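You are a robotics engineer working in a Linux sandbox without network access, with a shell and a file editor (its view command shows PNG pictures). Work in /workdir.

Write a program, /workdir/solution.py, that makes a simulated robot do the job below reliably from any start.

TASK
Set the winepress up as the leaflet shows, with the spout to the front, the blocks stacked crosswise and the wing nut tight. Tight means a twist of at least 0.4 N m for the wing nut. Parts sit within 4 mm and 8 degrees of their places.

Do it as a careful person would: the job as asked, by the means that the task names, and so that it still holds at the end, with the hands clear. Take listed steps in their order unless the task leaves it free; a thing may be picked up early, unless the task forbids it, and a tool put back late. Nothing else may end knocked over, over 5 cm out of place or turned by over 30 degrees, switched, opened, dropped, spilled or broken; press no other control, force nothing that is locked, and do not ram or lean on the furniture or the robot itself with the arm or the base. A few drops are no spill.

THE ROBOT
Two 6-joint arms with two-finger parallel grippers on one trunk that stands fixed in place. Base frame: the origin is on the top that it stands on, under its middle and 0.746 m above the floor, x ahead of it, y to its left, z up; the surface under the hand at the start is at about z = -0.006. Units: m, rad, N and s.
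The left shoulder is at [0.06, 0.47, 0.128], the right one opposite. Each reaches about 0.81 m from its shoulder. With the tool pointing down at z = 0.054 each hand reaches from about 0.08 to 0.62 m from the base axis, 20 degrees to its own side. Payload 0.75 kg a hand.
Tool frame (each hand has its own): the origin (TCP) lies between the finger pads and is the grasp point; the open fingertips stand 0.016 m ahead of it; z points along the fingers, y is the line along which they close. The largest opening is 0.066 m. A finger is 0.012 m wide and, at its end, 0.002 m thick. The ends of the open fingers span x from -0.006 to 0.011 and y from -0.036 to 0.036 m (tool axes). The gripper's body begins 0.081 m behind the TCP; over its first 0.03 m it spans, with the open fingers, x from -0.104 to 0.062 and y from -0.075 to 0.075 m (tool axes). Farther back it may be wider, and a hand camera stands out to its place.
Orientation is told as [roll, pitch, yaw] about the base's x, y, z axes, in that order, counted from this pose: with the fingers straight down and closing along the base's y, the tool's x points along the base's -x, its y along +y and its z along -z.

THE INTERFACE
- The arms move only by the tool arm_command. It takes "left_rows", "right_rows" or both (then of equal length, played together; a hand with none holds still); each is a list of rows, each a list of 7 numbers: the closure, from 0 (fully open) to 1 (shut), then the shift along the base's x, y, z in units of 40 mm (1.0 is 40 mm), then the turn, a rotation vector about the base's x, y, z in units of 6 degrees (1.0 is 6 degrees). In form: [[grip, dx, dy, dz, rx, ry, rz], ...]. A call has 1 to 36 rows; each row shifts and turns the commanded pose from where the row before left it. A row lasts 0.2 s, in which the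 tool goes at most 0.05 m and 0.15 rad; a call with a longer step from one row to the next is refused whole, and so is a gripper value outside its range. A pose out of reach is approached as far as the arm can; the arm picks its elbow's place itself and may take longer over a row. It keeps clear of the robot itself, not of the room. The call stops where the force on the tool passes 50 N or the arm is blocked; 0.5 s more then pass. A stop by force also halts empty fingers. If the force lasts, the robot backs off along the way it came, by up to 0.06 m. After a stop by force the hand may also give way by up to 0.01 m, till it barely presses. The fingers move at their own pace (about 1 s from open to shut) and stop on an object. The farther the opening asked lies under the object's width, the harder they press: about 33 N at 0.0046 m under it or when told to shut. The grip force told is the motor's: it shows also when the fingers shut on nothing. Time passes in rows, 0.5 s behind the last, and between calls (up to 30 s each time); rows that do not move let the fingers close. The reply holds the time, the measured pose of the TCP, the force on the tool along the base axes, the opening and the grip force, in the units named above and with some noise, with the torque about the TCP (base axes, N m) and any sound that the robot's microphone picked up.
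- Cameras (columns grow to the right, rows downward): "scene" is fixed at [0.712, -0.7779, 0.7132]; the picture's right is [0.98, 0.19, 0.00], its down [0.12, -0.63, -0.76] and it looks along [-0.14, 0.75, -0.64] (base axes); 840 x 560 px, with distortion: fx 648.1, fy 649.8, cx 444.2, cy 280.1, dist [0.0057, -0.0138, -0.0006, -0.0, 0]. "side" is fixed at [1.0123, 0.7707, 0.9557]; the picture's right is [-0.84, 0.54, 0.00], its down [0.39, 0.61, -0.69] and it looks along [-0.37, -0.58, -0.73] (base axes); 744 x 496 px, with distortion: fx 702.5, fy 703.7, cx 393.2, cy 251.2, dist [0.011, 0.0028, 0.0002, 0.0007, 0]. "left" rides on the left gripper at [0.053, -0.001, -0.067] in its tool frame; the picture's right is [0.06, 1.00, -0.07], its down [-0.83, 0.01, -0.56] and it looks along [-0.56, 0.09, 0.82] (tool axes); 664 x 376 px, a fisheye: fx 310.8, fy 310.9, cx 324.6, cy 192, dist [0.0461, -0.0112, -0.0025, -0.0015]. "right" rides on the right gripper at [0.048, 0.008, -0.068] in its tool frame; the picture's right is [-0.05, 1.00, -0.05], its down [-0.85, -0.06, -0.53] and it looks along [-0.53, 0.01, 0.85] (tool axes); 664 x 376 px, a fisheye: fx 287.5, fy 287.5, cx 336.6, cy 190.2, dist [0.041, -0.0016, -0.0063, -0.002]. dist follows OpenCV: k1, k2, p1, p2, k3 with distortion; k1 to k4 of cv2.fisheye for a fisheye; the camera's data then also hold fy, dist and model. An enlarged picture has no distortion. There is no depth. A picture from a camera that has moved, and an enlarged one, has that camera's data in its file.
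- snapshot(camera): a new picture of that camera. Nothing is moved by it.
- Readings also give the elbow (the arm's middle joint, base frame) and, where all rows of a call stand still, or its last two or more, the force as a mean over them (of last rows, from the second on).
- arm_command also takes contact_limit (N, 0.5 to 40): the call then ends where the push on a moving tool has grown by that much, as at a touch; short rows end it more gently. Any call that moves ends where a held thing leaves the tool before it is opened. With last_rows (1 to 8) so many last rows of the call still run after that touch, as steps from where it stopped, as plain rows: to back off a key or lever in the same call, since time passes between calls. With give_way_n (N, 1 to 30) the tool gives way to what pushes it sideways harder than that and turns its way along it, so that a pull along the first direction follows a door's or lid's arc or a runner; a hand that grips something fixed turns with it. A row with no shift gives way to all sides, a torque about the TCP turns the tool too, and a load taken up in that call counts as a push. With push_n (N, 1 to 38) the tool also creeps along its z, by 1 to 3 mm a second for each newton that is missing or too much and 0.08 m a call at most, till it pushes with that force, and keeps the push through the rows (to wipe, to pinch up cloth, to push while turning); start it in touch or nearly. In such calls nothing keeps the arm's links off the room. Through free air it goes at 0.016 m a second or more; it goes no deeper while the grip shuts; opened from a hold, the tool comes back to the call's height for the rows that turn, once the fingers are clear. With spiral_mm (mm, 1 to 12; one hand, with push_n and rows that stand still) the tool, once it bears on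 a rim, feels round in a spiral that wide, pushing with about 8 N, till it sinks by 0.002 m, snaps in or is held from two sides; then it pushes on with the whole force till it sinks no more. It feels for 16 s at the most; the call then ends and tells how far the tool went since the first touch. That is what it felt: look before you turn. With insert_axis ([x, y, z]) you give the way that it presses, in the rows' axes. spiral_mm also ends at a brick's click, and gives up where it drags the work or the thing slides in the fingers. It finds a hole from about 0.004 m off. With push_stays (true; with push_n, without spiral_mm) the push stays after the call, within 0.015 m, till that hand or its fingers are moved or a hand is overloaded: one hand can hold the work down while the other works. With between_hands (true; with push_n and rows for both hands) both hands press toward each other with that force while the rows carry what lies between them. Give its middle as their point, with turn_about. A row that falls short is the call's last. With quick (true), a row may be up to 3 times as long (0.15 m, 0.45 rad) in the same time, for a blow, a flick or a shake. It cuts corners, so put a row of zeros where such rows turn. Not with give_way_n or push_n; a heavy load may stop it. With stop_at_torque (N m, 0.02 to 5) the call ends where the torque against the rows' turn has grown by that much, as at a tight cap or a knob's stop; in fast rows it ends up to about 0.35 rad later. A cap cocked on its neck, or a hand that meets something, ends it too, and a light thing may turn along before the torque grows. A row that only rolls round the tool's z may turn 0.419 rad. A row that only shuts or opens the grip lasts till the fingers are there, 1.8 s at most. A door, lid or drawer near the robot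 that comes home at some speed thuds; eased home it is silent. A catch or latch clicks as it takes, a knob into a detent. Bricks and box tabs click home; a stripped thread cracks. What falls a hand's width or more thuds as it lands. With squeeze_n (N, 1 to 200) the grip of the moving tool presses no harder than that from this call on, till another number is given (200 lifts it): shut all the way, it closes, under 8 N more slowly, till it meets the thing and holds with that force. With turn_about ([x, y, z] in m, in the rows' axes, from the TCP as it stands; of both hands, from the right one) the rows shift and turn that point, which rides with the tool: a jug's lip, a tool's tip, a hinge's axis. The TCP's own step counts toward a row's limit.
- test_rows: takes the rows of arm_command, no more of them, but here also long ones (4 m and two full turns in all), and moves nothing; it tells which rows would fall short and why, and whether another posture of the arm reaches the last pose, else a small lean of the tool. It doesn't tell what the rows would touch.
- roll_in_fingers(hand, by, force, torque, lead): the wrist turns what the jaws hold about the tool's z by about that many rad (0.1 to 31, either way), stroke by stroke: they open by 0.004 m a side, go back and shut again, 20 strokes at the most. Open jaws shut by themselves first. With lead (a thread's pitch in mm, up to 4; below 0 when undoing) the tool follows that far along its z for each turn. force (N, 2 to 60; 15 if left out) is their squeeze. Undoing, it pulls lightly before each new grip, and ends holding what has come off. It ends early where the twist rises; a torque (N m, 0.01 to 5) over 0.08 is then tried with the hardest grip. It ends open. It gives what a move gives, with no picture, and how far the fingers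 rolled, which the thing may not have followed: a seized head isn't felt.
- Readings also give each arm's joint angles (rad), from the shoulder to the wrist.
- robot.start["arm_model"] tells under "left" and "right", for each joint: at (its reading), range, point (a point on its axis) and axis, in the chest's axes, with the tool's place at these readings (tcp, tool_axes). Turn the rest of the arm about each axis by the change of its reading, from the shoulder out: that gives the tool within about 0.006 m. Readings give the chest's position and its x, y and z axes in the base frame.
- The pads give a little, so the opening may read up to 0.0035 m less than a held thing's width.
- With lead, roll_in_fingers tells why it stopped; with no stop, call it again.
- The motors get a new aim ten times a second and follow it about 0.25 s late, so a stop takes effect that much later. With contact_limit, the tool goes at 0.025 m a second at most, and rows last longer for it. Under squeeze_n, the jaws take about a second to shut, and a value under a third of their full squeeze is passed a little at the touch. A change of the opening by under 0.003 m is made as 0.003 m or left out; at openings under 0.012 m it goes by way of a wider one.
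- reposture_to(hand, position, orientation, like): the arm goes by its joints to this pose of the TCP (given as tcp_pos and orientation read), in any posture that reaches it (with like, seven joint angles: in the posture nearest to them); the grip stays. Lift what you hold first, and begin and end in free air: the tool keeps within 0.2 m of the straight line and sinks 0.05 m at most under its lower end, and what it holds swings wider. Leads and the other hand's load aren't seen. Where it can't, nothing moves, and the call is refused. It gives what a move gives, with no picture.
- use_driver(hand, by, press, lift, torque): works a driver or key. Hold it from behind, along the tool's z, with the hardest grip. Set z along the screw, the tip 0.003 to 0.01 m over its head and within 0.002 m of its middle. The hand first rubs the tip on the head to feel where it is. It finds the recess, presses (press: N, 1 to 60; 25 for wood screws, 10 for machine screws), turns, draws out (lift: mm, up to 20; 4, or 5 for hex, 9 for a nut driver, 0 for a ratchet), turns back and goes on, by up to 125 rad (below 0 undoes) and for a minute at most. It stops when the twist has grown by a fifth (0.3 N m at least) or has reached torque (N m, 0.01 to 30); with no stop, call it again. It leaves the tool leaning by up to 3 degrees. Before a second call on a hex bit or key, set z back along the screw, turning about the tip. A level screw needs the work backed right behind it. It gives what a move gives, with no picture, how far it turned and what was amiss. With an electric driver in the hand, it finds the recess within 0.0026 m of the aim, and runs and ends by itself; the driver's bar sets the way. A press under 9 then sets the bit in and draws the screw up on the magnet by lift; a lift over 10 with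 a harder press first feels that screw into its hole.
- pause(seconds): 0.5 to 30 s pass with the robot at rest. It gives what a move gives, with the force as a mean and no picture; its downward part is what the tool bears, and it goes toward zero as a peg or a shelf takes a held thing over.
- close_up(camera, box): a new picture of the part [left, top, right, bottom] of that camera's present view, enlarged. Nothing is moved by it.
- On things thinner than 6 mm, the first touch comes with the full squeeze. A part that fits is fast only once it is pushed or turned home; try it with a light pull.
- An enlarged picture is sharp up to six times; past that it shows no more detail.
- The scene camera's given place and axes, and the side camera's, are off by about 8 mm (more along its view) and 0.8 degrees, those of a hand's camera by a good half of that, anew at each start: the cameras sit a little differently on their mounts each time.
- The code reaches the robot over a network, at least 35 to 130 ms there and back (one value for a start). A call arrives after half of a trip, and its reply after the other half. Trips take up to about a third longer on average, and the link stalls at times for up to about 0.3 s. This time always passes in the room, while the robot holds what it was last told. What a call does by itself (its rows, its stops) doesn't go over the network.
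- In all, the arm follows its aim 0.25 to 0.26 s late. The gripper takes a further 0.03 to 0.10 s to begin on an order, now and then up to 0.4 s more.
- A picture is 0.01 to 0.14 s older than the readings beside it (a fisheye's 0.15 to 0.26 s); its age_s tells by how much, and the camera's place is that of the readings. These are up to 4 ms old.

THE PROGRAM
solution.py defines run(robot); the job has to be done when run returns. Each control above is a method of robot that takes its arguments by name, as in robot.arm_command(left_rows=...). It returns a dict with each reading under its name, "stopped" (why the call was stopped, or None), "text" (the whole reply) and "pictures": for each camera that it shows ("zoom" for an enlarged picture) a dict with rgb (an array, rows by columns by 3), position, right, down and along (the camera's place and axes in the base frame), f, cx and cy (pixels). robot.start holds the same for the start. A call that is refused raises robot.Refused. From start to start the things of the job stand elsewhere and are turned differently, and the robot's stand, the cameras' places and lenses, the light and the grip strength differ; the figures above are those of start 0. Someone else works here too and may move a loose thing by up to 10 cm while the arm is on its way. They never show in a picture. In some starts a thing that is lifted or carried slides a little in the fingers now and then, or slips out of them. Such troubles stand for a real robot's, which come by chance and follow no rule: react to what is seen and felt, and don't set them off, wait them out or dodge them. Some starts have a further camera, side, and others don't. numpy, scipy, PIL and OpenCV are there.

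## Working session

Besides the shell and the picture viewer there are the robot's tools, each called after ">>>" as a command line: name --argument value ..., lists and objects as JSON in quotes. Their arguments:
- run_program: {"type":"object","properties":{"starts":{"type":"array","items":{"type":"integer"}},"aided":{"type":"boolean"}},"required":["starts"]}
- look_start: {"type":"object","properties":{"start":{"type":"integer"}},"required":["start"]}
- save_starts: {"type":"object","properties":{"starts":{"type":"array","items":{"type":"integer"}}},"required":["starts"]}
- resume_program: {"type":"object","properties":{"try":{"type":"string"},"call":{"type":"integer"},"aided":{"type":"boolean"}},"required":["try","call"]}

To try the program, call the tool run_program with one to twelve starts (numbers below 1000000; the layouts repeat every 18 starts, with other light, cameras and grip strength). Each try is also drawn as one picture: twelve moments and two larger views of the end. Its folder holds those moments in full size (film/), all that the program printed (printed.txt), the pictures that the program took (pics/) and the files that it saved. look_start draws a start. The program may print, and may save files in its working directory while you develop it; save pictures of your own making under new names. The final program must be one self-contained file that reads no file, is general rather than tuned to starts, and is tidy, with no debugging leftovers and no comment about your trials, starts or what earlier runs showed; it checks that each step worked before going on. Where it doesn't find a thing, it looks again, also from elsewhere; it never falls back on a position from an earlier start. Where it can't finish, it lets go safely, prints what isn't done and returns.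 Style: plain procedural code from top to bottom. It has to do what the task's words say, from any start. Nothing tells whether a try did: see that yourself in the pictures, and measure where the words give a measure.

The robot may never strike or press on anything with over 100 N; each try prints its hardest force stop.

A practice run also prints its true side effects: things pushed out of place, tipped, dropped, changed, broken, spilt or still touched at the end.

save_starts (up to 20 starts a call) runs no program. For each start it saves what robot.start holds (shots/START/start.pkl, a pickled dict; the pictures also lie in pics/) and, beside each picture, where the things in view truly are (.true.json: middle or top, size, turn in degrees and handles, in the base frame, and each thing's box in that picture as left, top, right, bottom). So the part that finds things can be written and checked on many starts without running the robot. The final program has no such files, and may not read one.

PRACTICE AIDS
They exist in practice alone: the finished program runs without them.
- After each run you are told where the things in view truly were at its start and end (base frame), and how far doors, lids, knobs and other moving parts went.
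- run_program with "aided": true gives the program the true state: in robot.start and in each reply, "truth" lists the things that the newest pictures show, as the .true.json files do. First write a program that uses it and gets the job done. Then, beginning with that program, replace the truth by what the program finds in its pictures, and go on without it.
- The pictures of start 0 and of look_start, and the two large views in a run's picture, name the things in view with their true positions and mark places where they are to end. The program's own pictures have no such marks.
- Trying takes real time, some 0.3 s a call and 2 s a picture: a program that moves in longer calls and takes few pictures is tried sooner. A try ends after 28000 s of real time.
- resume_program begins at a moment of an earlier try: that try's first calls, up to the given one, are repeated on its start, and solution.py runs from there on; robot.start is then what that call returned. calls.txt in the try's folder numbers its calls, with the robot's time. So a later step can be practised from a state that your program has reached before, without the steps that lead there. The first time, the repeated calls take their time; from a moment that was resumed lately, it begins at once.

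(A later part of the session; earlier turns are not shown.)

```bash
cd /workdir && cat src/c_vision.py src/e_motion.py
```

```text
# ---------------------------------------------------------------- pictures

def eye(camera):
    return f"camera {camera}" if camera in HANDS else camera


def project(lens, points):
    """Pixels of points that are given in the camera's axes."""
    k = lens.get("dist", np.zeros(5))
    if lens.get("model") == "fisheye":
        off_axis = np.hypot(points[..., :1], points[..., 1:2]) + 1e-9
        angle = np.arctan2(off_axis, points[..., 2:])
        square = np.minimum(angle * angle, 2)
        flat = points[..., :2] * (angle * (1 + square * (k[0] + square * (k[1] + square * (k[2] + square * k[3])))) / off_axis)
    else:
        flat = points[..., :2] / np.maximum(points[..., 2:], 1e-3)
        square = np.minimum(flat[..., :1] ** 2 + flat[..., 1:] ** 2, 2)
        flat = flat * (1 + square * (k[0] + square * (k[1] + square * k[4])) + 2 * flat @ [[k[3]], [k[2]]]) + square * [k[3], k[2]]
    return flat * [lens["f"], lens.get("fy", lens["f"])] + [lens["cx"], lens["cy"]]


def in_picture(lens, pixels, margin=3):
    height, width = lens["rgb"].shape[:2]
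    inside = (pixels > margin).all(-1) & (pixels < [width - 1 - margin, height - 1 - margin]).all(-1)
    return inside & (norm(pixels - [lens["cx"], lens["cy"]]) < width * 0.47) if lens.get("model") == "fisheye" else inside


def picture(camera, centre=None, radius=None):
    """A new picture: the whole view, or enlarged around a point. None if the point is out of view."""
    if centre is None:
        return prepared(state["robot"].snapshot(camera=camera)["pictures"][camera], camera)
    lens, point = state["lenses"][camera], apply(inverse(place(eye(camera))), centre)
    middle, size = project(lens, point), np.array(lens["rgb"].shape[1::-1])
    if point[2] < 0.02 or not in_picture(lens, middle):
        return None
    half = np.clip(lens["f"] * radius / norm(point), 40, 160)
    corners = np.r_[np.maximum(middle - half, 0), np.minimum(middle + half, size)]
    return prepared(state["robot"].close_up(camera=camera, box=[int(c) for c in corners])["pictures"]["zoom"], camera)


def prepared(shot, camera):
    """Adds a picture's Lab colours, their slopes, and the edges' directions as vectors of the doubled angle."""
    colours = cv2.cvtColor(shot["rgb"].astype(np.float32) / 255, cv2.COLOR_RGB2Lab)
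    smooth = cv2.GaussianBlur(colours * np.float32([1, 1.5, 1.5]), (0, 0), 0.7)
    across, down = cv2.Sobel(smooth, -1, 1, 0) / 8, cv2.Sobel(smooth, -1, 0, 1) / 8
    tensor = np.dstack([(across ** 2 - down ** 2).sum(2), 2 * (across * down).sum(2), (across ** 2 + down ** 2).sum(2)])
    tensor = cv2.GaussianBlur(tensor, (0, 0), 0.8)
    grain = float(np.clip(3 * np.median(tensor[::4, ::4, 2]), 1.5, 6))
    return dict(shot, camera=camera, colours=colours, across=across, down=down, grain=grain,
                directions=tensor[..., :2] / (cv2.dilate(tensor[..., 2], np.ones((3, 3))) + 2 * grain)[..., None])


def sample(image, pixels):
    return cv2.remap(image, pixels.astype(np.float32), None, cv2.INTER_LINEAR)


def edge_pixels(view, points, along):
    """Pixels of edge samples, and the edges' normals in the picture."""
    pixels = project(view, points)
    return pixels, unit(project(view, points + 1e-4 * along) - pixels)[..., ::-1] * [-1, 1]


def doubled(normals):
    return np.stack([normals[..., 0] ** 2 - normals[..., 1] ** 2, 2 * normals[..., 0] * normals[..., 1]], -1)


def screens(camera):
    """All that can hide something from a camera, in its axes: triangles by thing, and the balls of the arms."""
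    back = inverse(place(eye(camera)))
    names = known(THINGS[1:]) + fingers("left") + fingers("right")
    faces = [apply(back @ place(name), SHAPES[kind(name)]["faces"] * factors(name)) for name in names]
    arms = [body(hand, read_joints(hand), reading(hand, "finger_gap")) for hand in HANDS if hand != camera]
    return faces, apply(back, np.concatenate([arm[0] for arm in arms])), np.concatenate([arm[1] for arm in arms])


def behind_faces(points, faces):
    normals = np.cross(faces[:, 1] - faces[:, 0], faces[:, 2] - faces[:, 0])
    depths = (normals * faces[:, 0]).sum(1)
    faces, normals, depths = faces[depths < 0], normals[depths < 0], depths[depths < 0]
    covered = (points - 0.0012 * unit(points)) @ normals.T < depths
    for corner in range(3):
        covered &= points @ np.cross(faces[:, corner - 1], faces[:, corner]).T < 0
    return covered.any(1)


def hidden(points, screen):
    meshes, centres, radii = screen
    rays = unit(points)
    ahead = np.clip(rays @ centres.T, 0, norm(points)[:, None])
    result = (norm(centres) ** 2 - 2 * ahead * (rays @ centres.T) + ahead ** 2 < radii ** 2).any(1)
    for faces in meshes:
        middle = faces.mean((0, 1))
        near = ~result & (norm(np.cross(rays, middle)) < norm(faces - middle).max())
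        if near.any():
            result[near] = behind_faces(points[near], faces)
    return result


def facing(model, points, viewpoint):
    """Weights of a shape's edge samples: whole on its outline, less on its creases, none where they face away."""
    toward = viewpoint - points
    a, b = (toward * model["face_a"]).sum(1) > 0, (toward * model["face_b"]).sum(1) > 0
    return np.where(a != b, 1.0, 0.6 * (a & model["sharp"]))


def visible_edges(view, names):
    """Samples of the edges that should show, a few pixels apart: points, directions, weights and owners."""
    back, screen, found = inverse(place(eye(view["camera"]))), screens(view["camera"]), []
    for owner, name in enumerate(names):
        model, pose = SHAPES[kind(name)], back @ place(name)
        weights = facing(model, model["points"] * factors(name), inverse(pose)[:3, 3])
        chosen = np.argsort(-weights, kind="stable")[:np.count_nonzero(weights)]
        points = apply(pose, model["points"] * factors(name))
        chosen = chosen[(points[chosen, 2] > 0.015) & in_picture(view, project(view, points[chosen]))]
        cells = (project(view, points[chosen]) // 2.5) @ [1, 4096]
        chosen = np.sort(chosen[np.unique(cells, return_index=True)[1]])
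        chosen = chosen[::len(chosen) // 400 + 1]
        chosen = chosen[~hidden(points[chosen], screen)]
        found.append((points[chosen], model["along"][chosen] @ pose[:3, :3].T, weights[chosen], np.full(len(chosen), owner)))
    return [np.concatenate(column) for column in zip(*found)]


# ---------------------------------------------------------------- fitting the belief to a picture

GOOD_MATCH = 0.33


def linearised(view, names, root):
    """The visible edges, with how they move in the camera's axes along each column of a root of the covariance."""
    points, along, weights, owners = visible_edges(view, names)
    camera, camera_moves = place(eye(view["camera"])), influence(eye(view["camera"]))
    moves = np.zeros((len(points), 3, root.shape[1]))
    for owner in np.unique(owners):
        name, world = names[owner], apply(camera, points[owners == owner])
        pose, motion = place(name), (influence(name) - camera_moves) @ root
        growth = root[entry("size")][SHAPES[kind(name)]["size"]] / factors(name)[:, None]
        shifts = motion[:3] - np.cross(np.eye(3), world[:, None]) @ motion[3:] + (pose[:3, :3] * apply(inverse(pose), world)[:, None]) @ growth
        moves[owners == owner] = camera[:3, :3].T @ shifts
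    slack = np.hypot(0.7, 0.0003 * view["f"] / norm(points))
    return {"points": points, "along": along, "weights": weights, "owners": owners, "moves": moves, "slack": slack}


def slopes(view, edges, points):
    """Pixels, normals, and how far each edge sample goes along its normal for each of the fit's numbers."""
    pixels, normals = edge_pixels(view, points, edges["along"])
    by_axis = ((project(view, points[:, None] + 1e-5 * np.eye(3)) - pixels[:, None]) * normals[:, None]).sum(2) / 1e-5
    return pixels, normals, (by_axis[:, None] @ edges["moves"])[:, 0]


def nearest_edges(view, pixels, normals, spread):
    """For each sample the offset along its normal to the likeliest edge in the picture, and the trust in it."""
    reach = int(min(2 * spread.max(), 14)) + 2
    steps = np.arange(-reach, reach + 1.0)
    line = pixels[:, None] + steps[:, None] * normals[:, None]
    aside = 1.2 * normals[:, None, ::-1] * [1, -1]
    across, down = [(sample(view[key], line - aside) + sample(view[key], line + aside)) / 2 for key in ("across", "down")]
    nx, ny = normals.T[:, :, None, None].astype(np.float32)
    strength, askew = norm(across * nx + down * ny), norm(across * ny - down * nx)[:, 1:-1]
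    before, middle, after = strength[:, :-2], strength[:, 1:-1], strength[:, 2:]
    peak = (middle > before) & (middle >= after)
    offsets = steps[1:-1] + peak * 0.5 * (before - after) / np.minimum(before - 2 * middle + after, -1e-6)
    trust = peak * middle ** 2 / (middle ** 2 + 6 * askew ** 2 + view["grain"]) * np.exp(-0.5 * (offsets / spread[:, None]) ** 2)
    best = np.arange(len(pixels)), (trust * np.minimum(middle + 2, 12) ** 0.5).argmax(1)
    return offsets[best], trust[best]


def unclaimed(pixels, normals, offsets):
    """False where the edge that a sample found lies nearer to another, parallel edge of the model."""
    found = pixels + offsets[:, None] * normals
    near = cKDTree(pixels).query(found, 6)[1]
    parallel = np.abs((normals[near] * normals[:, None]).sum(2)) > 0.9
    nearer = np.abs((normals[near] * (found[:, None] - pixels[near])).sum(2)) < np.abs(offsets)[:, None] - 0.3
    apart = np.abs((normals[near] * (pixels[:, None] - pixels[near])).sum(2)) > 1.2
    return ~(parallel & nearer & apart & (norm(found[:, None] - pixels[near]) < 14)).any(1)


def guesses(view, edges):
    """A few distinct starting points for a fit, from a random search that narrows down on the picture's edges."""
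    _, normals, rows = slopes(view, edges, edges["points"])
    _, sizes, axes = np.linalg.svd(rows * np.sqrt(edges["weights"] / edges["weights"].sum())[:, None], full_matrices=False)
    count, starts = min(np.count_nonzero(sizes > 1.2), 7), [np.zeros(rows.shape[1])]
    if count == 0:
        return starts
    sizes, axes, few = sizes[:count], axes[:count], slice(None, None, len(rows) // 160 + 1)
    moves = (edges["moves"][few] @ axes.T).reshape(-1, count).T
    wanted = (doubled(normals[few]) * edges["weights"][few, None]).ravel() / edges["weights"][few].sum()
    random = np.random.default_rng(0)
    tries = random.normal(size=(int(np.clip(60 * np.prod(np.maximum(sizes / 2, 1)), 300, 5000)), count)) * 1.2 * sizes / (sizes + 2)
    for blur in (4.0, 2.0, 1.0):
        field = cv2.GaussianBlur(view["directions"], (0, 0), blur)
        pixels = project(view, edges["points"][few] + (tries @ moves).reshape(len(tries), -1, 3))
        scores = sample(field, pixels).reshape(len(tries), -1) @ wanted * np.hypot(1, blur) - 0.004 * (tries ** 2).sum(1)
        ranked, best = tries[np.argsort(-scores)], []
        while len(ranked) and len(best) < 12:
            best.append(ranked[0])
            ranked = ranked[norm((ranked - ranked[0]) * sizes) > blur + 1]
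        tries = np.r_[best, np.repeat(best, 60, 0) + random.normal(size=(60 * len(best), count)) * np.minimum(0.5 * blur / sizes, 0.8)]
    return starts + [guess @ axes for guess in best[:3]]


def refined(view, edges, centre, guess, spreads):
    """Robust least squares from a guess. Gives the score, the numbers, the trust by sample and the information."""
    totals = np.bincount(edges["owners"], edges["weights"])
    share = edges["weights"] * 8 / np.maximum(totals, 60)[edges["owners"]] / edges["slack"] ** 2
    for spread in spreads:
        pixels, normals, rows = slopes(view, edges, edges["points"] + edges["moves"] @ (guess - centre))
        offsets, trust = nearest_edges(view, pixels, normals, np.hypot(spread, edges["slack"]))
        trust = trust * unclaimed(pixels, normals, offsets)
        weighted = rows.T * (share * trust)
        information = weighted @ rows + np.eye(len(guess))
        guess = guess + np.linalg.solve(information, weighted @ offsets - guess)
    return trust @ edges["weights"] / edges["weights"].sum() - 0.003 * guess @ guess, guess, trust, information


def covariance_root(view, names):
    """Columns that span the doubt about how these things lie relative to the camera."""
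    rows = [influence(name) - influence(eye(view["camera"])) for name in names]
    rows = np.vstack(rows + [np.eye(len(state["doubt"]))[entry("size")]])
    sizes, axes = np.linalg.eigh(rows @ state["doubt"] @ rows.T)
    return state["doubt"] @ rows.T @ axes[:, sizes > 1e-12] / np.sqrt(sizes[sizes > 1e-12])


def fit(view, names, good=GOOD_MATCH):
    """Fits things to a picture together and learns from those that match. Gives the match of each one that shows."""
    _, _, weights, owners = visible_edges(view, names)
    names = [name for owner, name in enumerate(names) if weights[owners == owner].sum() > 18]
    prior, match = state["belief"], {}
    if not names:
        return match
    root = covariance_root(view, names)
    edges = linearised(view, names, root)
    starts = guesses(view, edges)
    numbers = max((refined(view, edges, starts[0], start, (4, 3, 2, 1, 0.7)) for start in starts), key=lambda result: result[0])[1]
    while names:
        state["belief"] = corrected(prior, root @ numbers)
        edges = linearised(view, names, root)
        state["belief"] = prior
        if len(edges["points"]) < 12:
            return {**match, **dict.fromkeys(names, 0.0)}
        _, numbers, trust, information = refined(view, edges, numbers, numbers, (1.5, 1, 0.7, 0.7))
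        for owner, name in enumerate(names):
            weights = edges["weights"] * (edges["owners"] == owner)
            match[name] = trust @ weights / (weights.sum() + 4)
        if min(match[name] for name in names) >= good:
            state["belief"] = corrected(prior, root @ numbers)
            state["doubt"] = state["doubt"] - root @ (np.eye(len(numbers)) - np.linalg.inv(information)) @ root.T
            break
        names = [name for name in names if match[name] >= good]
    return match


# ---------------------------------------------------------------- moving an arm

STIFFNESS = np.array([200, 137, 310, 80, 130, 40])
TORQUE_NOISE = np.array([0.8, 0.8, 0.5, 0.1, 0.1, 0.1])
PAD = np.array([0.003, 0, 0.009])
FULL_OPENING = 0.066


def send(hand, steps):
    """Plays rows of shifts and turns with the present closure."""
    rows = [[state["closure"][hand], *map(float, step / np.repeat([0.04, 6 * DEG], 3))] for step in steps]
    for first in range(0, len(rows), 36):
        note(state["robot"].arm_command(**{f"{hand}_rows": rows[first:first + 36]}))
        if state["reply"]["stopped"]:
            raise Trouble(f"the {hand} arm stopped: {state['reply']['stopped']}")


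def open_to(hand, opening):
    closure = float(np.clip(1 - opening / FULL_OPENING, 0, 1))
    if abs(closure - state["closure"][hand]) > 0.02:
        state["closure"][hand] = closure
        send(hand, np.zeros((3, 6)))


def weight(hand):
    """Force and torque about the TCP from what the hand holds."""
    name = held(hand)
    if name is None:
        return np.zeros(6)
    force = -9.81 * state["mass"][kind(name)] * Z
    return np.r_[force, np.cross(place(name)[:3, 3] - tool(hand)[:3, 3], force)]


def torque_bounds(hand, joints):
    """The motor torques at which the joints begin to turn backward and forward."""
    pose, lifting = links(hand, joints)[2], -jacobian(hand, joints).T @ weight(hand)
    reach = norm((apply(pose, -HAND_LENGTH * Z) - SHOULDER[hand])[:2])
    middle = np.array([0, 0.34 - 2.7 * reach, -0.2, 0, 0, 0]) + lifting
    width = np.array([0.45, 0.45 + 5.3 * reach, 1.7, 0.1, 0.35, 0.08]) + 0.2 * np.abs(lifting)
    return np.array([middle - width, middle + width])


def motor_torques(hand):
    """What the motors spend now. The robot tells the part that goes into friction as a force at the wrist."""
    force = np.array(state["reply"].get(f"{hand}_mean force", reading(hand, "ft_force")))
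    torque = reading(hand, "torque") - np.cross(HAND_LENGTH * read_pose(hand)[:3, 2], force - weight(hand)[:3])
    return -jacobian(hand, read_joints(hand)).T @ np.r_[force, torque]


def drive(hand, path):
    """Follows joint angles, a row each. The aim leads every joint by what it takes to overcome its friction."""
    last, torque = read_joints(hand), motor_torques(hand)
    surprise = torque - (state["aim"].get(hand, last) - last) * STIFFNESS
    lead, senses = torque - 0.65 * np.clip(surprise, -TORQUE_NOISE, TORQUE_NOISE), np.zeros(6)
    aims = [last + lead / STIFFNESS]
    for joints in path:
        backward, forward = torque_bounds(hand, joints)
        moving = np.abs(joints - last) > 0.0012
        senses = np.where(moving, np.sign(joints - last), senses)
        lead = np.select([senses < 0, senses > 0], [backward, forward], np.clip(lead, backward, forward))
        if len(aims) == 1:
            aims.append(last + lead / STIFFNESS)
        last, aim = np.where(moving, joints, last), joints + lead / STIFFNESS
        step = difference(*links(hand, np.array([aim, aims[-1]]))[2])
        aims += list(np.linspace(aims[-1], aim, int(max(norm(step[:3]) / 0.046, norm(step[3:]) / 0.14)) + 2)[1:])
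    state["aim"][hand] = aims[-1]
    poses = links(hand, np.array(aims + aims[-1:] * 2))[2]
    send(hand, [difference(b, a) for a, b in zip(poses, poses[1:])])


def weigh(hand):
    """Learns the mass of a part from the torque with which the shoulder has just lifted it."""
    what, lever = kind(held(hand)), norm((place(held(hand))[:3, 3] - SHOULDER[hand])[:2])
    more = (torque_bounds(hand, read_joints(hand))[0] - motor_torques(hand))[1] / (11.8 * lever)
    state["mass"][what] = np.clip(state["mass"][what] + more / (1 + (0.2 / MASS[what]) ** 2), 0.5 * MASS[what], 1.4 * MASS[what])


def straight(hand, start, end, stride):
    step = difference(end, start)
    count = int(max(norm(step[:3]) / stride, norm(step[3:]) / (5 * stride))) + 1
    return joints_for(hand, nudged(start, step * np.arange(1, count + 1)[:, None] / count))


def glide(hand, pose, stride=0.012):
    path = straight(hand, tool(hand), pose, stride)
    if not np.isfinite(strain(path, spare=0)).all() or np.abs(np.diff([read_joints(hand), *path], axis=0)).max() > 0.7:
        raise Trouble(f"out of the {hand} arm's reach")
    drive(hand, path)


def settle(hand, pose, level=0.0009, height=0.0015):
    """Glides to a pose and corrects until the readings are within these bounds of it. Tells whether they are."""
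    for _ in range(5):
        miss = difference(pose, tool(hand))
        if norm(miss[:2]) < level and abs(miss[2]) < height and norm(miss[3:]) < 0.012:
            return True
        glide(hand, pose)
    return False


# ---------------------------------------------------------------- keeping clear

LOWEST = np.array([-2.5, -1.2, 0.8, -2.9, 0.12, -2.95])
HIGHEST = np.array([2.5, 1.19, 2.8, 2.9, 1.97, 2.95])
BERTH = 0.03
TIP_POINTS = SHAPES["finger+"]["points"][SHAPES["finger+"]["sharp"]]


def strain(joints, spare=1.0):
    """A cost that grows toward the joints' limits, the stretched elbow and the straight wrist, and is infinite at them."""
    room = np.minimum(joints - LOWEST, HIGHEST - joints) - spare * np.array([0.1, 0.03, 0.13, 0.15, 0.12, 0.15])
    cost = (np.maximum(1 - room / [0.3, 0.15, 0.25, 0.8, 0.25, 0.5], 0) ** 2) @ [1, 1, 2, 1, 1, 1]
    return np.where((room > 0).all(-1), cost, np.inf)


def skin(name):
    return SHAPES[kind(name)]["skin"] * factors(name)


def middle_of(name):
    return apply(place(name), skin(name).mean(0))


def obstacles(*without):
    return cKDTree(np.concatenate([apply(place(name), skin(name)) for name in known(THINGS[1:]) if name not in without]))


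def over_board(points, border=0.0):
    return (np.abs(apply(inverse(place("board")), points)[..., :2]) < factors("board")[:2] * [0.405, 0.154] - border).all(-1)


def clearance(points, tree, horizon):
    ground = place("board")[2, 3] - 0.0115 * ~over_board(points, -0.005)
    return np.minimum(tree.query(points, distance_upper_bound=horizon)[0], points[..., 2] - ground)


def room(hand, joints, opening, tree, horizon, load=np.zeros((0, 3))):
    """For each posture, how far the points of the fingertips and the load, and the arm's balls, are from other things."""
    centres, radii = body(hand, joints, opening)
    tips = TIP_POINTS + Y * opening / 2
    balls = np.zeros(centres.shape[:2])
    for group in (radii < 0.02, radii >= 0.02):
        balls[:, group] = clearance(centres[:, group], tree, 1.45 * radii[group].max() + horizon) - radii[group]
    return clearance(apply(tool(hand, joints), np.concatenate([tips, tips * [1, -1, 1], load])), tree, horizon), balls, radii


def crowding(hand, joints, opening, tree):
    """For each posture a cost that is 0 with room to spare and passes 1 about where the arm touches something."""
    tips, balls, radii = room(hand, joints, opening, tree, 0.004)
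    return 0.5 * (np.maximum(1 - tips / 0.004, 0) ** 2).sum(1) + 2 * (np.maximum(1 - balls / (0.45 * radii), 0) ** 2).sum(1)


def least_room(hand, joints, opening, tree):
    name = held(hand)
    load = apply(state["belief"][name], skin(name)[:400]) if name else np.zeros((0, 3))
    return np.hstack(room(hand, joints, opening, tree, BERTH, load)[:2]).min(1, initial=BERTH)


def arms_apart(hand, joints, other_joints):
    """The least distance between one arm in any of these postures and the other arm."""
    (mine, my_radii), (its, its_radii) = body(hand, joints, FULL_OPENING), body(other(hand), other_joints, FULL_OPENING)
    return np.nanmin(norm(mine[:, :, None] - its) - my_radii[:, None] - its_radii, initial=1.0)


def lifted(hand, pose, height, reach=0.555):
    """The pose raised, and drawn toward the shoulder as far as it takes to keep the wrist within reach."""
    wrist = apply(raised(pose, height), -HAND_LENGTH * Z) - SHOULDER[hand]
    excess = max(norm(wrist[:2]) - np.sqrt(max(reach ** 2 - wrist[2] ** 2, 0.02)), 0) if height else 0
    return frame(-excess * unit(wrist * [1, 1, 0])) @ raised(pose, height)


def route(hand, corners, stride):
    """Joint angles through these corners, in steps that move the tool by about a stride."""
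    path = []
    for start, end in zip(corners, corners[1:]):
        poses = links(hand, np.linspace(start, end, 6))[2]
        steps = np.array([difference(b, a) for a, b in zip(poses, poses[1:])])
        count = int(np.ceil(max(norm(steps[:, :3]).sum(), norm(steps[:, 3:]).sum() / 4, np.abs(end - start).max() / 5) / stride - 0.05))
        path += list(np.linspace(start, end, count + 1)[1:])
    return np.array(path or [corners[-1]])


def exits(hand, joints, tree):
    """Ways out from a posture as lists of postures: upward by some heights, also after a step into the roomiest direction."""
    pose, ways = tool(hand, joints), []
    around = np.arange(8) * np.pi / 4 + heading(pose)
    steps = np.vstack([swept((0.05, 0.01), around), swept((0.035, 0.035), around)])
    paths = [joints_for(hand, frame(steps * part) @ pose) for part in (0.25, 0.5, 0.75, 1)]
    usable = np.isfinite(strain(paths[-1], spare=0))
    firsts = [[joints]]
    if usable.any():
        free = sum(np.sqrt(np.maximum(least_room(hand, path[usable], reading(hand, "finger_gap"), tree), 0)) for path in paths)
        firsts.append([joints, paths[-1][usable][(free - 0.003 * strain(paths[-1][usable], spare=0)).argmax()]])
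    for first in firsts:
        ups = [joints_for(hand, lifted(hand, tool(hand, first[-1]), height)) for height in (0.04, 0.1, 0.16, 0.22, 0.28)]
        ways += [first] + [first + [up] for up in ups if np.isfinite(strain(up, spare=0))]
    return ways


def travel(hand, pose):
    """Goes to a pose by a short way that keeps the arm and its load clear."""
    start, end, tree = read_joints(hand), joints_for(hand, pose), obstacles(held(hand))
    if not np.isfinite(strain(end, spare=0)):
        raise Trouble(f"out of the {hand} arm's reach")
    ends = np.array([start, end])
    free_at_ends = least_room(hand, ends, reading(hand, "finger_gap"), tree)

    def length(way):
        return norm(np.diff(tool(hand, np.array(way))[:, :3, 3], axis=0)).sum()

    def risk(way):
        path = route(hand, way, 0.012)
        from_ends = norm(tool(hand, path)[:, None, :3, 3] - tool(hand, ends)[:, :3, 3])
        wanted = (free_at_ends + from_ends / 3).min(1, initial=BERTH)
        free = least_room(hand, path, reading(hand, "finger_gap"), tree)
        blocked = (free < np.minimum(wanted - 0.006, 0.004)).any() or arms_apart(hand, path[2::3], read_joints(other(hand))) < 0.025
        return np.inf if blocked else (np.maximum(wanted - free, 0) ** 3).sum() / 0.02 ** 3

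    outs, ins = [[(risk(way), way) for way in exits(hand, joints, tree)] for joints in ends]
    ways = [(a + b + length(out + back[::-1]), out, back) for a, out in outs for b, back in ins]
    best = (np.inf, None)
    for least, out, back in sorted(ways, key=lambda way: way[0]):
        if least < best[0]:
            best = min(best, (least + risk([out[-1], back[-1]]), out + back[::-1]), key=lambda way: way[0])
    if best[1] is None:
        raise Trouble(f"no free way for the {hand} arm")
    drive(hand, route(hand, best[1], 0.018 if held(hand) else 0.028))
```

```bash
cd /workdir && cat src/f_plan.py src/g_skills.py
```

```text
# ---------------------------------------------------------------- choosing grips

WIDTHS = {"pan": [0.003], "basket": [0.004], "moon": [0.014], "block": [0.02], "plate": [0.0282], "nut": [0.03, 0.0093], "stand": [0.0116]}
SEAT = {"pan": 0.034, "basket": 0.038, "moon": 0.095, "lower": 0.125, "upper": 0.145, "plate": 0.165, "nut": 0.1975}
TILTS = np.array([-30, -15, 0, 15, 27, 37, 45, 52, 61]) * DEG
MEETING_POINT = np.array([0.35, 0, 0.26])


def pinches(what):
    """Where a kind of thing can be pinched: (x, y, z) in mm, the azimuth along the pinched faces in degrees, and a cost."""
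    around = range(0, 360, 15)
    if what == "pan":
        return [(*swept((75.5, 15.5), np.array([a * DEG]))[0], a + side, 0) for a in around if abs(a - 270) > 20 for side in (90, -90)]
    if what == "basket":
        return [(*swept((51.4, 68), np.array([a * DEG]))[0], a + side, 0) for a in around if 20 < a % 180 < 160 for side in (90, -90)]
    if what == "moon":
        return [(25, y, 21.5, a, (y / 35) ** 2) for y in (-22, -11, 0, 11, 22) for a in (90, -90)]
    if what == "block":
        return [(x, 0, 11.5, a, (x / 50) ** 2) for x in (-32, -22, -11, 0, 11, 22, 32) for a in (0, 180)]
    if what in ("plate", "stand"):
        return [(0, 0, 18 if what == "plate" else 50, a, 0) for a in around]
    hub = [(0, 0, 13, a + side, (a / 35) ** 2) for a in (-30, -15, 0, 15, 30) for side in (0, 180)]
    return hub + [(x, 0, 25, a, 1.5) for x in (-35, 35) for a in (0, 180)]


def grips(name, lean=0.0):
    """All grips as tool poses in the thing's axes, leaning sideways by so much, and their costs."""
    table = np.array(pinches(kind(name)))
    pinch = frame(table[:, :3] * scale() / 1000) @ about(Z, table[:, 3] * DEG) @ about(X, lean)
    poses = pinch[:, None] @ pointing(0, TILTS) @ frame(-PAD)
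    return poses.reshape(-1, 4, 4), (table[:, 4:] + ((TILTS - 0.4) / 1.0) ** 2).ravel()


def opening_for(name):
    return max(WIDTHS[kind(name)]) * scale() + 0.012


def holding(hand, pose):
    """The tool's pose that gives the held part this pose."""
    return pose @ inverse(state["belief"][held(hand)])


def hover_height(name, goal):
    """How far over its place, given in the stand's axes, a part is lined up."""
    if kind(name) in ("moon", "block"):
        return 0.027 if kind(name) == "moon" else 0.012
    return SPINDLE_TOP * scale() - goal[2, 3] + 0.007


def backed_off(pose):
    """From where a hand looks at its grip before it takes it, and where it goes after letting go."""
    return raised(pose, 0.025) @ frame(Z * -0.045)


def overload(joints, mass):
    """A cost that grows as lifting this mass takes the shoulder to the end of its strength."""
    upper, fore, pose = links("left", joints)
    elbow, wrist, tcp = [norm((at - upper)[..., :2, 3]) for at in (fore, fore @ frame(X * FOREARM), pose)]
    return np.fmax((7 * elbow + 15 * wrist + (4 + 11.8 * mass) * tcp - 15) / 0.4, 0) ** 2


def strains(poses, rise, mass, spare):
    """The strain for each hand at tool poses and on the way up from them."""
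    ways, result = (poses, backed_off(poses), *[raised(poses, height) for height in np.arange(rise, 0, -0.07)]), []
    for hand in HANDS:
        joints = [joints_for(hand, way) for way in ways]
        result.append(strain(np.array(joints), spare * (1 + mass)).max(0) + overload(joints[0], mass))
    return np.stack(result, -2)


def on_own_side(poses):
    """For each hand, whether at these tool poses it leaves the other side of the meeting point free."""
    result = []
    for hand, side in zip(HANDS, (1, -1)):
        centres, radii = body(hand, joints_for(hand, poses), 0.04)
        result.append(((side * centres[..., 1] - radii).min(-1) > 0.015) & (side * (poses @ frame(PAD))[..., 1, 3] > 0.017))
    return np.stack(result, -2)


def grip_crowding(name, pose, hand, tools, rise, tree):
    """The crowding of tool poses by the other things, on the way up too, and by the gripped thing at its pose."""
    joints = joints_for(hand, tools)
    ways = [joints, joints_for(hand, backed_off(tools))] + [joints_for(hand, raised(tools, height)) for height in np.arange(rise, 0, -0.05)]
    by_others = np.max([crowding(hand, way, opening_for(name), tree) for way in ways], 0)
    return by_others + 0.5 * crowding(hand, joints, opening_for(name), cKDTree(apply(pose, skin(name))))


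def level_poses(name, spots):
    """Upright poses of a part over each of these spots, turned every way."""
    return (frame(spots)[:, None] @ about(Z, np.arange(0, 360, 30) * DEG) @ frame(-skin(name).mean(0) * [1, 1, 0])).reshape(-1, 4, 4)


def free_poses(name, tree):
    """Poses on the board at which a part can be put down to be gripped anew."""
    grid = np.array([(x, y, 0) for x in np.linspace(-0.33, 0.33, 13) for y in (-0.11, -0.04, 0.04, 0.11)])
    spots = np.vstack([apply(place("board"), grid), [*middle_of(name)[:2], place("board")[2, 3]]])
    poses = level_poses(name, spots[over_board(spots, 0.04) & (tree.query(spots + 0.01 * Z)[0] > 0.03)])
    return poses[np.isinf(tree.query(apply(poses, skin(name)[:150]), distance_upper_bound=0.015)[0]).all(1)]


def cheapest_way(costs, starts, arrived, aloft):
    """The (pose, hand, grip) of each taking and leaving on the cheapest way, and the cost of going on from each taking."""
    onward = np.where(arrived[:, None], 0, np.full(costs.shape[:2], np.inf))
    for _ in range(3):
        leaving = (costs + (costs + onward[..., None]).min(0)).min(2)
        leaving = np.where(aloft[:, None], leaving[:, ::-1], leaving.min(1, keepdims=True))
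        onward[~starts & ~arrived] = leaving[~starts & ~arrived]
    ahead = costs + onward[..., None]
    total, stops = costs + ahead.min(0), []
    at = total[starts].min((1, 2)).argmin()
    while total[at].min() < 25 and not arrived[at]:
        hand = 1 - stops[-1][1] if stops and aloft[at] else total[at].min(1).argmin()
        grip = total[at, hand].argmin()
        stops += [(at, hand, grip), (ahead[:, hand, grip].argmin(), hand, grip)]
        at = stops[-1][0]
    return stops, total


def plan(name, goals, regrips):
    """The first leg of the cheapest way to bring a part to one of its goals, which are given in the stand's axes.

    Gives the cost, the hand, the grip, the pose to bring the part to, and the goal if that pose is one. With regrips,
    it may be put down or passed to the other hand. Crowding is dear to work out, so it is added along the best way only.
    """
    holder, tree, (level, grip_costs) = carrier(name), obstacles(name), grips(name)
    leans = np.array([0, -10, 10, -20, 20] if kind(name) in ("moon", "block") and not holder else [0]) * DEG
    groups = [[place(name)] * len(leans), [place("stand") @ goal for goal in goals]]
    groups += [level_poses(name, [MEETING_POINT]), free_poses(name, tree)] if regrips else []
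    poses, group = np.concatenate(groups), np.repeat(range(len(groups)), [len(members) for members in groups])
    starts, arrived, aloft = group == 0, group == 1, (group == 2) | (group == 0) & bool(holder)
    tools, spare = poses[:, None] @ level, np.ones((len(level), 1))
    tools[starts] = [place(name) @ grips(name, lean)[0] for lean in leans]
    if holder:
        tools[:, 0], grip_costs[0], spare[0] = holding(holder, poses), 0, 0.4
    rise, mass = max(hover_height(name, goals[0]), 0.025), state["mass"][kind(name)]
    costs = strains(tools, 0, mass, spare)
    costs[arrived] = strains(tools[arrived], rise, mass, spare)
    costs[aloft] += np.where(on_own_side(tools[aloft]), 0, np.inf)
    costs[starts] += (leans[:, None, None] / 0.25) ** 2
    costs += np.choose(group, [0, 0, 0.8, 1.3 + 1.5 * norm(poses[:, :2, 3] - poses[0, :2, 3])])[:, None, None] + grip_costs / 2
    checked = np.zeros(costs.shape, bool)
    if holder:
        kept = 0, HANDS.index(holder), 0
        costs[kept[:2] if norm(middle_of(name) - MEETING_POINT) < 0.02 else 0] = np.inf
        costs[kept], checked[kept] = 0, True
    while True:
        stops, total = cheapest_way(costs, starts, arrived, aloft)
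        if not stops:
            return np.inf, None, None, None, None
        if all(checked[stop] for stop in stops):
            (at, hand, grip), to = stops[0], stops[1][0]
            return total[stops[0]], HANDS[hand], inverse(poses[at]) @ tools[at, grip], poses[to], goals[to - len(leans)] if arrived[to] else None
        for at, hand, grip in [stop for stop in stops if not checked[stop]]:
            likely = np.argsort(np.where(checked[at, hand], np.inf, total[at, hand]))[:12]
            batch = np.unique([grip, *likely[np.isfinite(total[at, hand, likely]) & ~checked[at, hand, likely]]])
            costs[at, hand, batch] += grip_crowding(name, poses[at], HANDS[hand], tools[at, batch], rise if arrived[at] else 0.025, tree)
            checked[at, hand, batch] = True


def best_plan(names, goals):
    """Of these parts the one that is brought most easily, with its plan."""
    plans = [(*plan(name, goals, False), name) for name in names]
    if min(found[0] for found in plans) > 2.6:
        plans = [(*plan(name, goals, True), name) for name in names]
    return min(plans, key=lambda found: found[0])


def places(step):
    """The places that the leaflet shows for a step, in the stand's axes: for each one, the poses that are alike."""
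    def poses(x, y, *turns):
        return [frame(np.array([x, y, SEAT[step]]) * scale()) @ about(Z, degrees * DEG) for degrees in turns]
    if step == "pan":
        return [poses(0, 0, 0)]
    if step == "basket":
        return [poses(0, 0, 0, 180)]
    if step == "moon":
        return [poses(0, 0, 0), poses(0, 0, 180)]
    if step == "lower":
        return [poses(0, 0.022, 0, 180), poses(0, -0.022, 0, 180)]
    if step == "upper":
        return [poses(0.022, 0, 90, 270), poses(-0.022, 0, 90, 270)]
    return [poses(0, 0, *range(0, 360, 15))]


# ---------------------------------------------------------------- watching

def learn(view):
    """Fits the fingers with what they hold and the things that lie about. Gives how well each one matches."""
    groups = [fingers(hand) + known([held(hand)]) for hand in sorted(HANDS, key=lambda hand: hand != view["camera"])]
    groups.insert(int(view["camera"] in HANDS), [name for name in known(THINGS[2:]) if not carrier(name)])
    return {name: match for group in groups for name, match in fit(view, group).items()}


def look(camera, centre=None, radius=None):
    view = picture(camera, centre, radius)
    return learn(view) if view else {}


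def sees(name, hand, *further):
    """Looks with a hand's camera, and closely with further ones. Tells whether any shows the thing where it is believed."""
    matches = [look(hand)] + [look(camera, middle_of(name), 0.12) for camera in further]
    return max(match.get(name, 0) for match in matches) >= GOOD_MATCH


def find_again(name, hand):
    """Makes sure from nearby that a thing still is where it was."""
    loosen([name], 0.001 * SLID)
    if not (sees(name, hand) or sees(name, hand, "scene")):
        raise Trouble(f"the {kind(name)} is not where it was")


def stand_by(hand, busy_poses):
    """Parks a hand where its camera watches the stand, out of the way of these poses of the other hand."""
    centre, busy = place("stand")[:3, 3], joints_for(other(hand), np.array(busy_poses))
    for distance, tilt in ((0.22, 32), (0.28, 35), (0.34, 35), (0.40, 20)):
        pose = frame(centre + 0.29 * Z) @ about(Z, bearing(hand, centre)) @ frame(-distance * X) @ pointing(0, tilt * DEG)
        if arms_apart(other(hand), busy, joints_for(hand, pose)) > 0.07:
            break
    open_to(hand, FULL_OPENING)
    if norm(difference(pose, tool(hand))) > 0.04:
        travel(hand, pose)
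        look(hand)


# ---------------------------------------------------------------- handling a part

def holds(hand, name):
    gap = reading(hand, "finger_gap")
    return gap > 0.0008 and any(abs(gap + 0.0015 - width * scale()) < 0.004 for width in WIDTHS[kind(name)])


def check_hold(hand, *cameras):
    """Makes sure that the part is still in the fingers, and looks how it sits there."""
    name = held(hand)
    if not holds(hand, name):
        raise Trouble(f"the {kind(name)} has slipped out of the fingers")
    for spread in (1, 4):
        loosen([name], spread * np.array([0.0007] * 3 + [0.02] * 3), apply(tool(hand), PAD))
        if sees(name, hand, *cameras):
            return
    raise Trouble(f"the {kind(name)} does not show in the fingers")


def grasp(name, hand, grip):
    """Looks at a thing from nearby and shuts the fingers on it."""
    start = backed_off(place(name) @ grip)
    roomy = least_room(hand, joints_for(hand, start)[None], FULL_OPENING, obstacles())[0] > 0.012
    open_to(hand, FULL_OPENING if roomy else opening_for(name))
    travel(hand, start)
    find_again(name, hand)
    open_to(hand, opening_for(name))
    settle(hand, raised(place(name) @ grip, 0.016) @ frame(-0.01 * Z), 0.002, 0.004)
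    settle(hand, place(name) @ grip, 0.0015)
    open_to(hand, 0)
    if not holds(hand, name):
        raise Trouble(f"the fingers did not close on the {kind(name)}")


def release(hand, name):
    """Takes the strain off the arm, opens the fingers just enough and draws them away."""
    drive(hand, [read_joints(hand)])
    open_to(hand, opening_for(name))
    glide(hand, backed_off(tool(hand)))


def pick(name, hand, grip):
    """Takes a part with this grip, from where it lies or from the other hand."""
    giver = carrier(name)
    grasp(name, hand, grip)
    hand_over(name, hand)
    loosen([name], [0.0015] * 3 + [0.03, 0.03, 0.08], apply(tool(hand), PAD))
    if giver:
        release(giver, name)
    else:
        glide(hand, raised(tool(hand), 0.025), 0.006)
        weigh(hand)
    check_hold(hand)


def let_go(hand):
    name = held(hand)
    hand_over(name, None)
    release(hand, name)
    loosen([name], [0.0015] * 3 + [0.04] * 3)


def put_down(hand, pose):
    name = held(hand)
    travel(hand, holding(hand, raised(pose, 0.02)))
    check_hold(hand, "scene")
    settle(hand, holding(hand, raised(pose, 0.006)), 0.003, 0.002)
    glide(hand, holding(hand, raised(pose, -0.001)), 0.003)
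    let_go(hand)
    rest_on(name, "board", 0)
    sees(name, hand, "scene")


def hold_out(hand, pose):
    travel(hand, holding(hand, pose))
    settle(hand, holding(hand, pose), 0.004, 0.006)
    check_hold(hand, other(hand))


def on_stand(goal, height=0.0):
    """A goal in the base frame."""
    return raised(place("stand") @ goal, height)


def line_up(hand, goal, height):
    """Brings the held part over its goal, looking and correcting in turn."""
    for _ in range(4):
        settle(hand, holding(hand, on_stand(goal, height)))
        check_hold(hand, other(hand), "scene")
        miss = difference(on_stand(goal, height), place(held(hand)))
        if norm(miss[:2]) < 0.0013 and norm(miss[3:]) < 0.03:
            return


def sinks(hand, goal, height):
    """Lowers the held part to a height over its goal, circling a little if it catches. Tells whether it got there."""
    name, target = held(hand), holding(hand, on_stand(goal, height))
    glide(hand, target, 0.005)
    for radius in (0.002, 0.0035, None):
        if place(name)[2, 3] < on_stand(goal, height)[2, 3] + 0.005:
            return True
        if radius:
            drive(hand, joints_for(hand, frame([*swept((radius, 0), np.linspace(0, 2 * np.pi, 9)), 0 * Z]) @ target))
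    return False


def put_on(hand, goal):
    """Sets the held part on the press."""
    name = held(hand)
    hover = hover_height(name, goal)
    beside = {"moon": frame(0.012 * X), "block": frame(0.008 * unit(-inverse(goal)[:3, 3] * Y))}.get(kind(name), frame())
    travel(hand, lifted(hand, holding(hand, on_stand(goal @ beside, hover)), 0.018))
    check_hold(hand, other(hand), "scene")
    if kind(name) == "moon":
        stages = [(goal @ frame(-0.001 * X), hover), (goal @ frame(-0.0007 * X), 0.01), (goal, 0.002)]
    elif kind(name) == "block":
        stages = [(goal, 0.008), (goal, 0.002)]
    else:
        stages = [(goal, hover)] + [(goal, height) for height in np.linspace(hover - 0.02, 0.003, int(hover / 0.045) + 1)]
    for _ in range(3):
        line_up(hand, *stages[0])
        if all(sinks(hand, *stage) and not check_hold(hand, other(hand)) for stage in stages[1:]):
            break
        glide(hand, holding(hand, on_stand(*stages[0])), 0.006)
    else:
        raise Trouble(f"the {kind(name)} does not go down to its place")
    glide(hand, holding(hand, on_stand(stages[-1][0], -0.001)), 0.003)
    for names in [stack()] + [[below] for below in stack()[1:]]:
        loosen(names, 0.0005 * SLID)
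    let_go(hand)


def sits(name, goal):
    """Whether a part is believed to sit well within the bounds of its goal."""
    centre = frame(skin(name).mean(0))
    miss = difference(place(name) @ centre, on_stand(goal) @ centre)
    turned = 0 if kind(name) in ("plate", "nut") else abs(miss[5])
    return norm(miss[:2]) < 0.003 and abs(miss[2]) < 0.003 and norm(miss[3:5]) < 4 * DEG and turned < 5.5 * DEG


def vacant(step):
    """The places of a step that are not taken yet."""
    seats = [seat for seated, seat in state["seats"].values() if seated == step]
    return [slot for slot in places(step) if not any(norm(difference(goal, seat)) < 0.015 for goal in slot for seat in seats)]


def advance(step):
    """Takes a part one leg further toward a vacant place of this step."""
    names = [name for name in PARTS if kind(name) == ("block" if step in ("lower", "upper") else step) and name not in stack()]
    begun = [name for name in names if carrier(name) or norm((middle_of(name) - place("stand")[:3, 3])[:2]) < 0.07]
    cost, hand, grip, pose, goal, name = best_plan(begun or names, sum(vacant(step), []))
    if cost > 4 and name == "nut" and not begun and points_nut():
        return
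    if hand is None:
        raise Trouble(f"no grip on the {kind(name)} leads to its place")
    if not held(other(hand)):
        stand_by(other(hand), [raised(end @ grip, height) for end in (place(name), pose) for height in (0, 0.1, 0.2)])
    if held(hand) != name:
        pick(name, hand, grip)
    elif goal is not None:
        put_on(hand, goal)
        if sees(name, hand, other(hand), "scene"):
            state["seats"][name] = step, goal
        state["seats"] = {part: seat for part, seat in state["seats"].items() if seat[0] != step or sits(part, seat[1])}
    elif pose[2, 3] > 0.1:
        hold_out(hand, pose)
    else:
        put_down(hand, pose)


def fill(step):
    for _ in range(24):
        if not vacant(step):
            return
        advance(step)
    raise Trouble(f"the {step} does not come to sit in its place")
```

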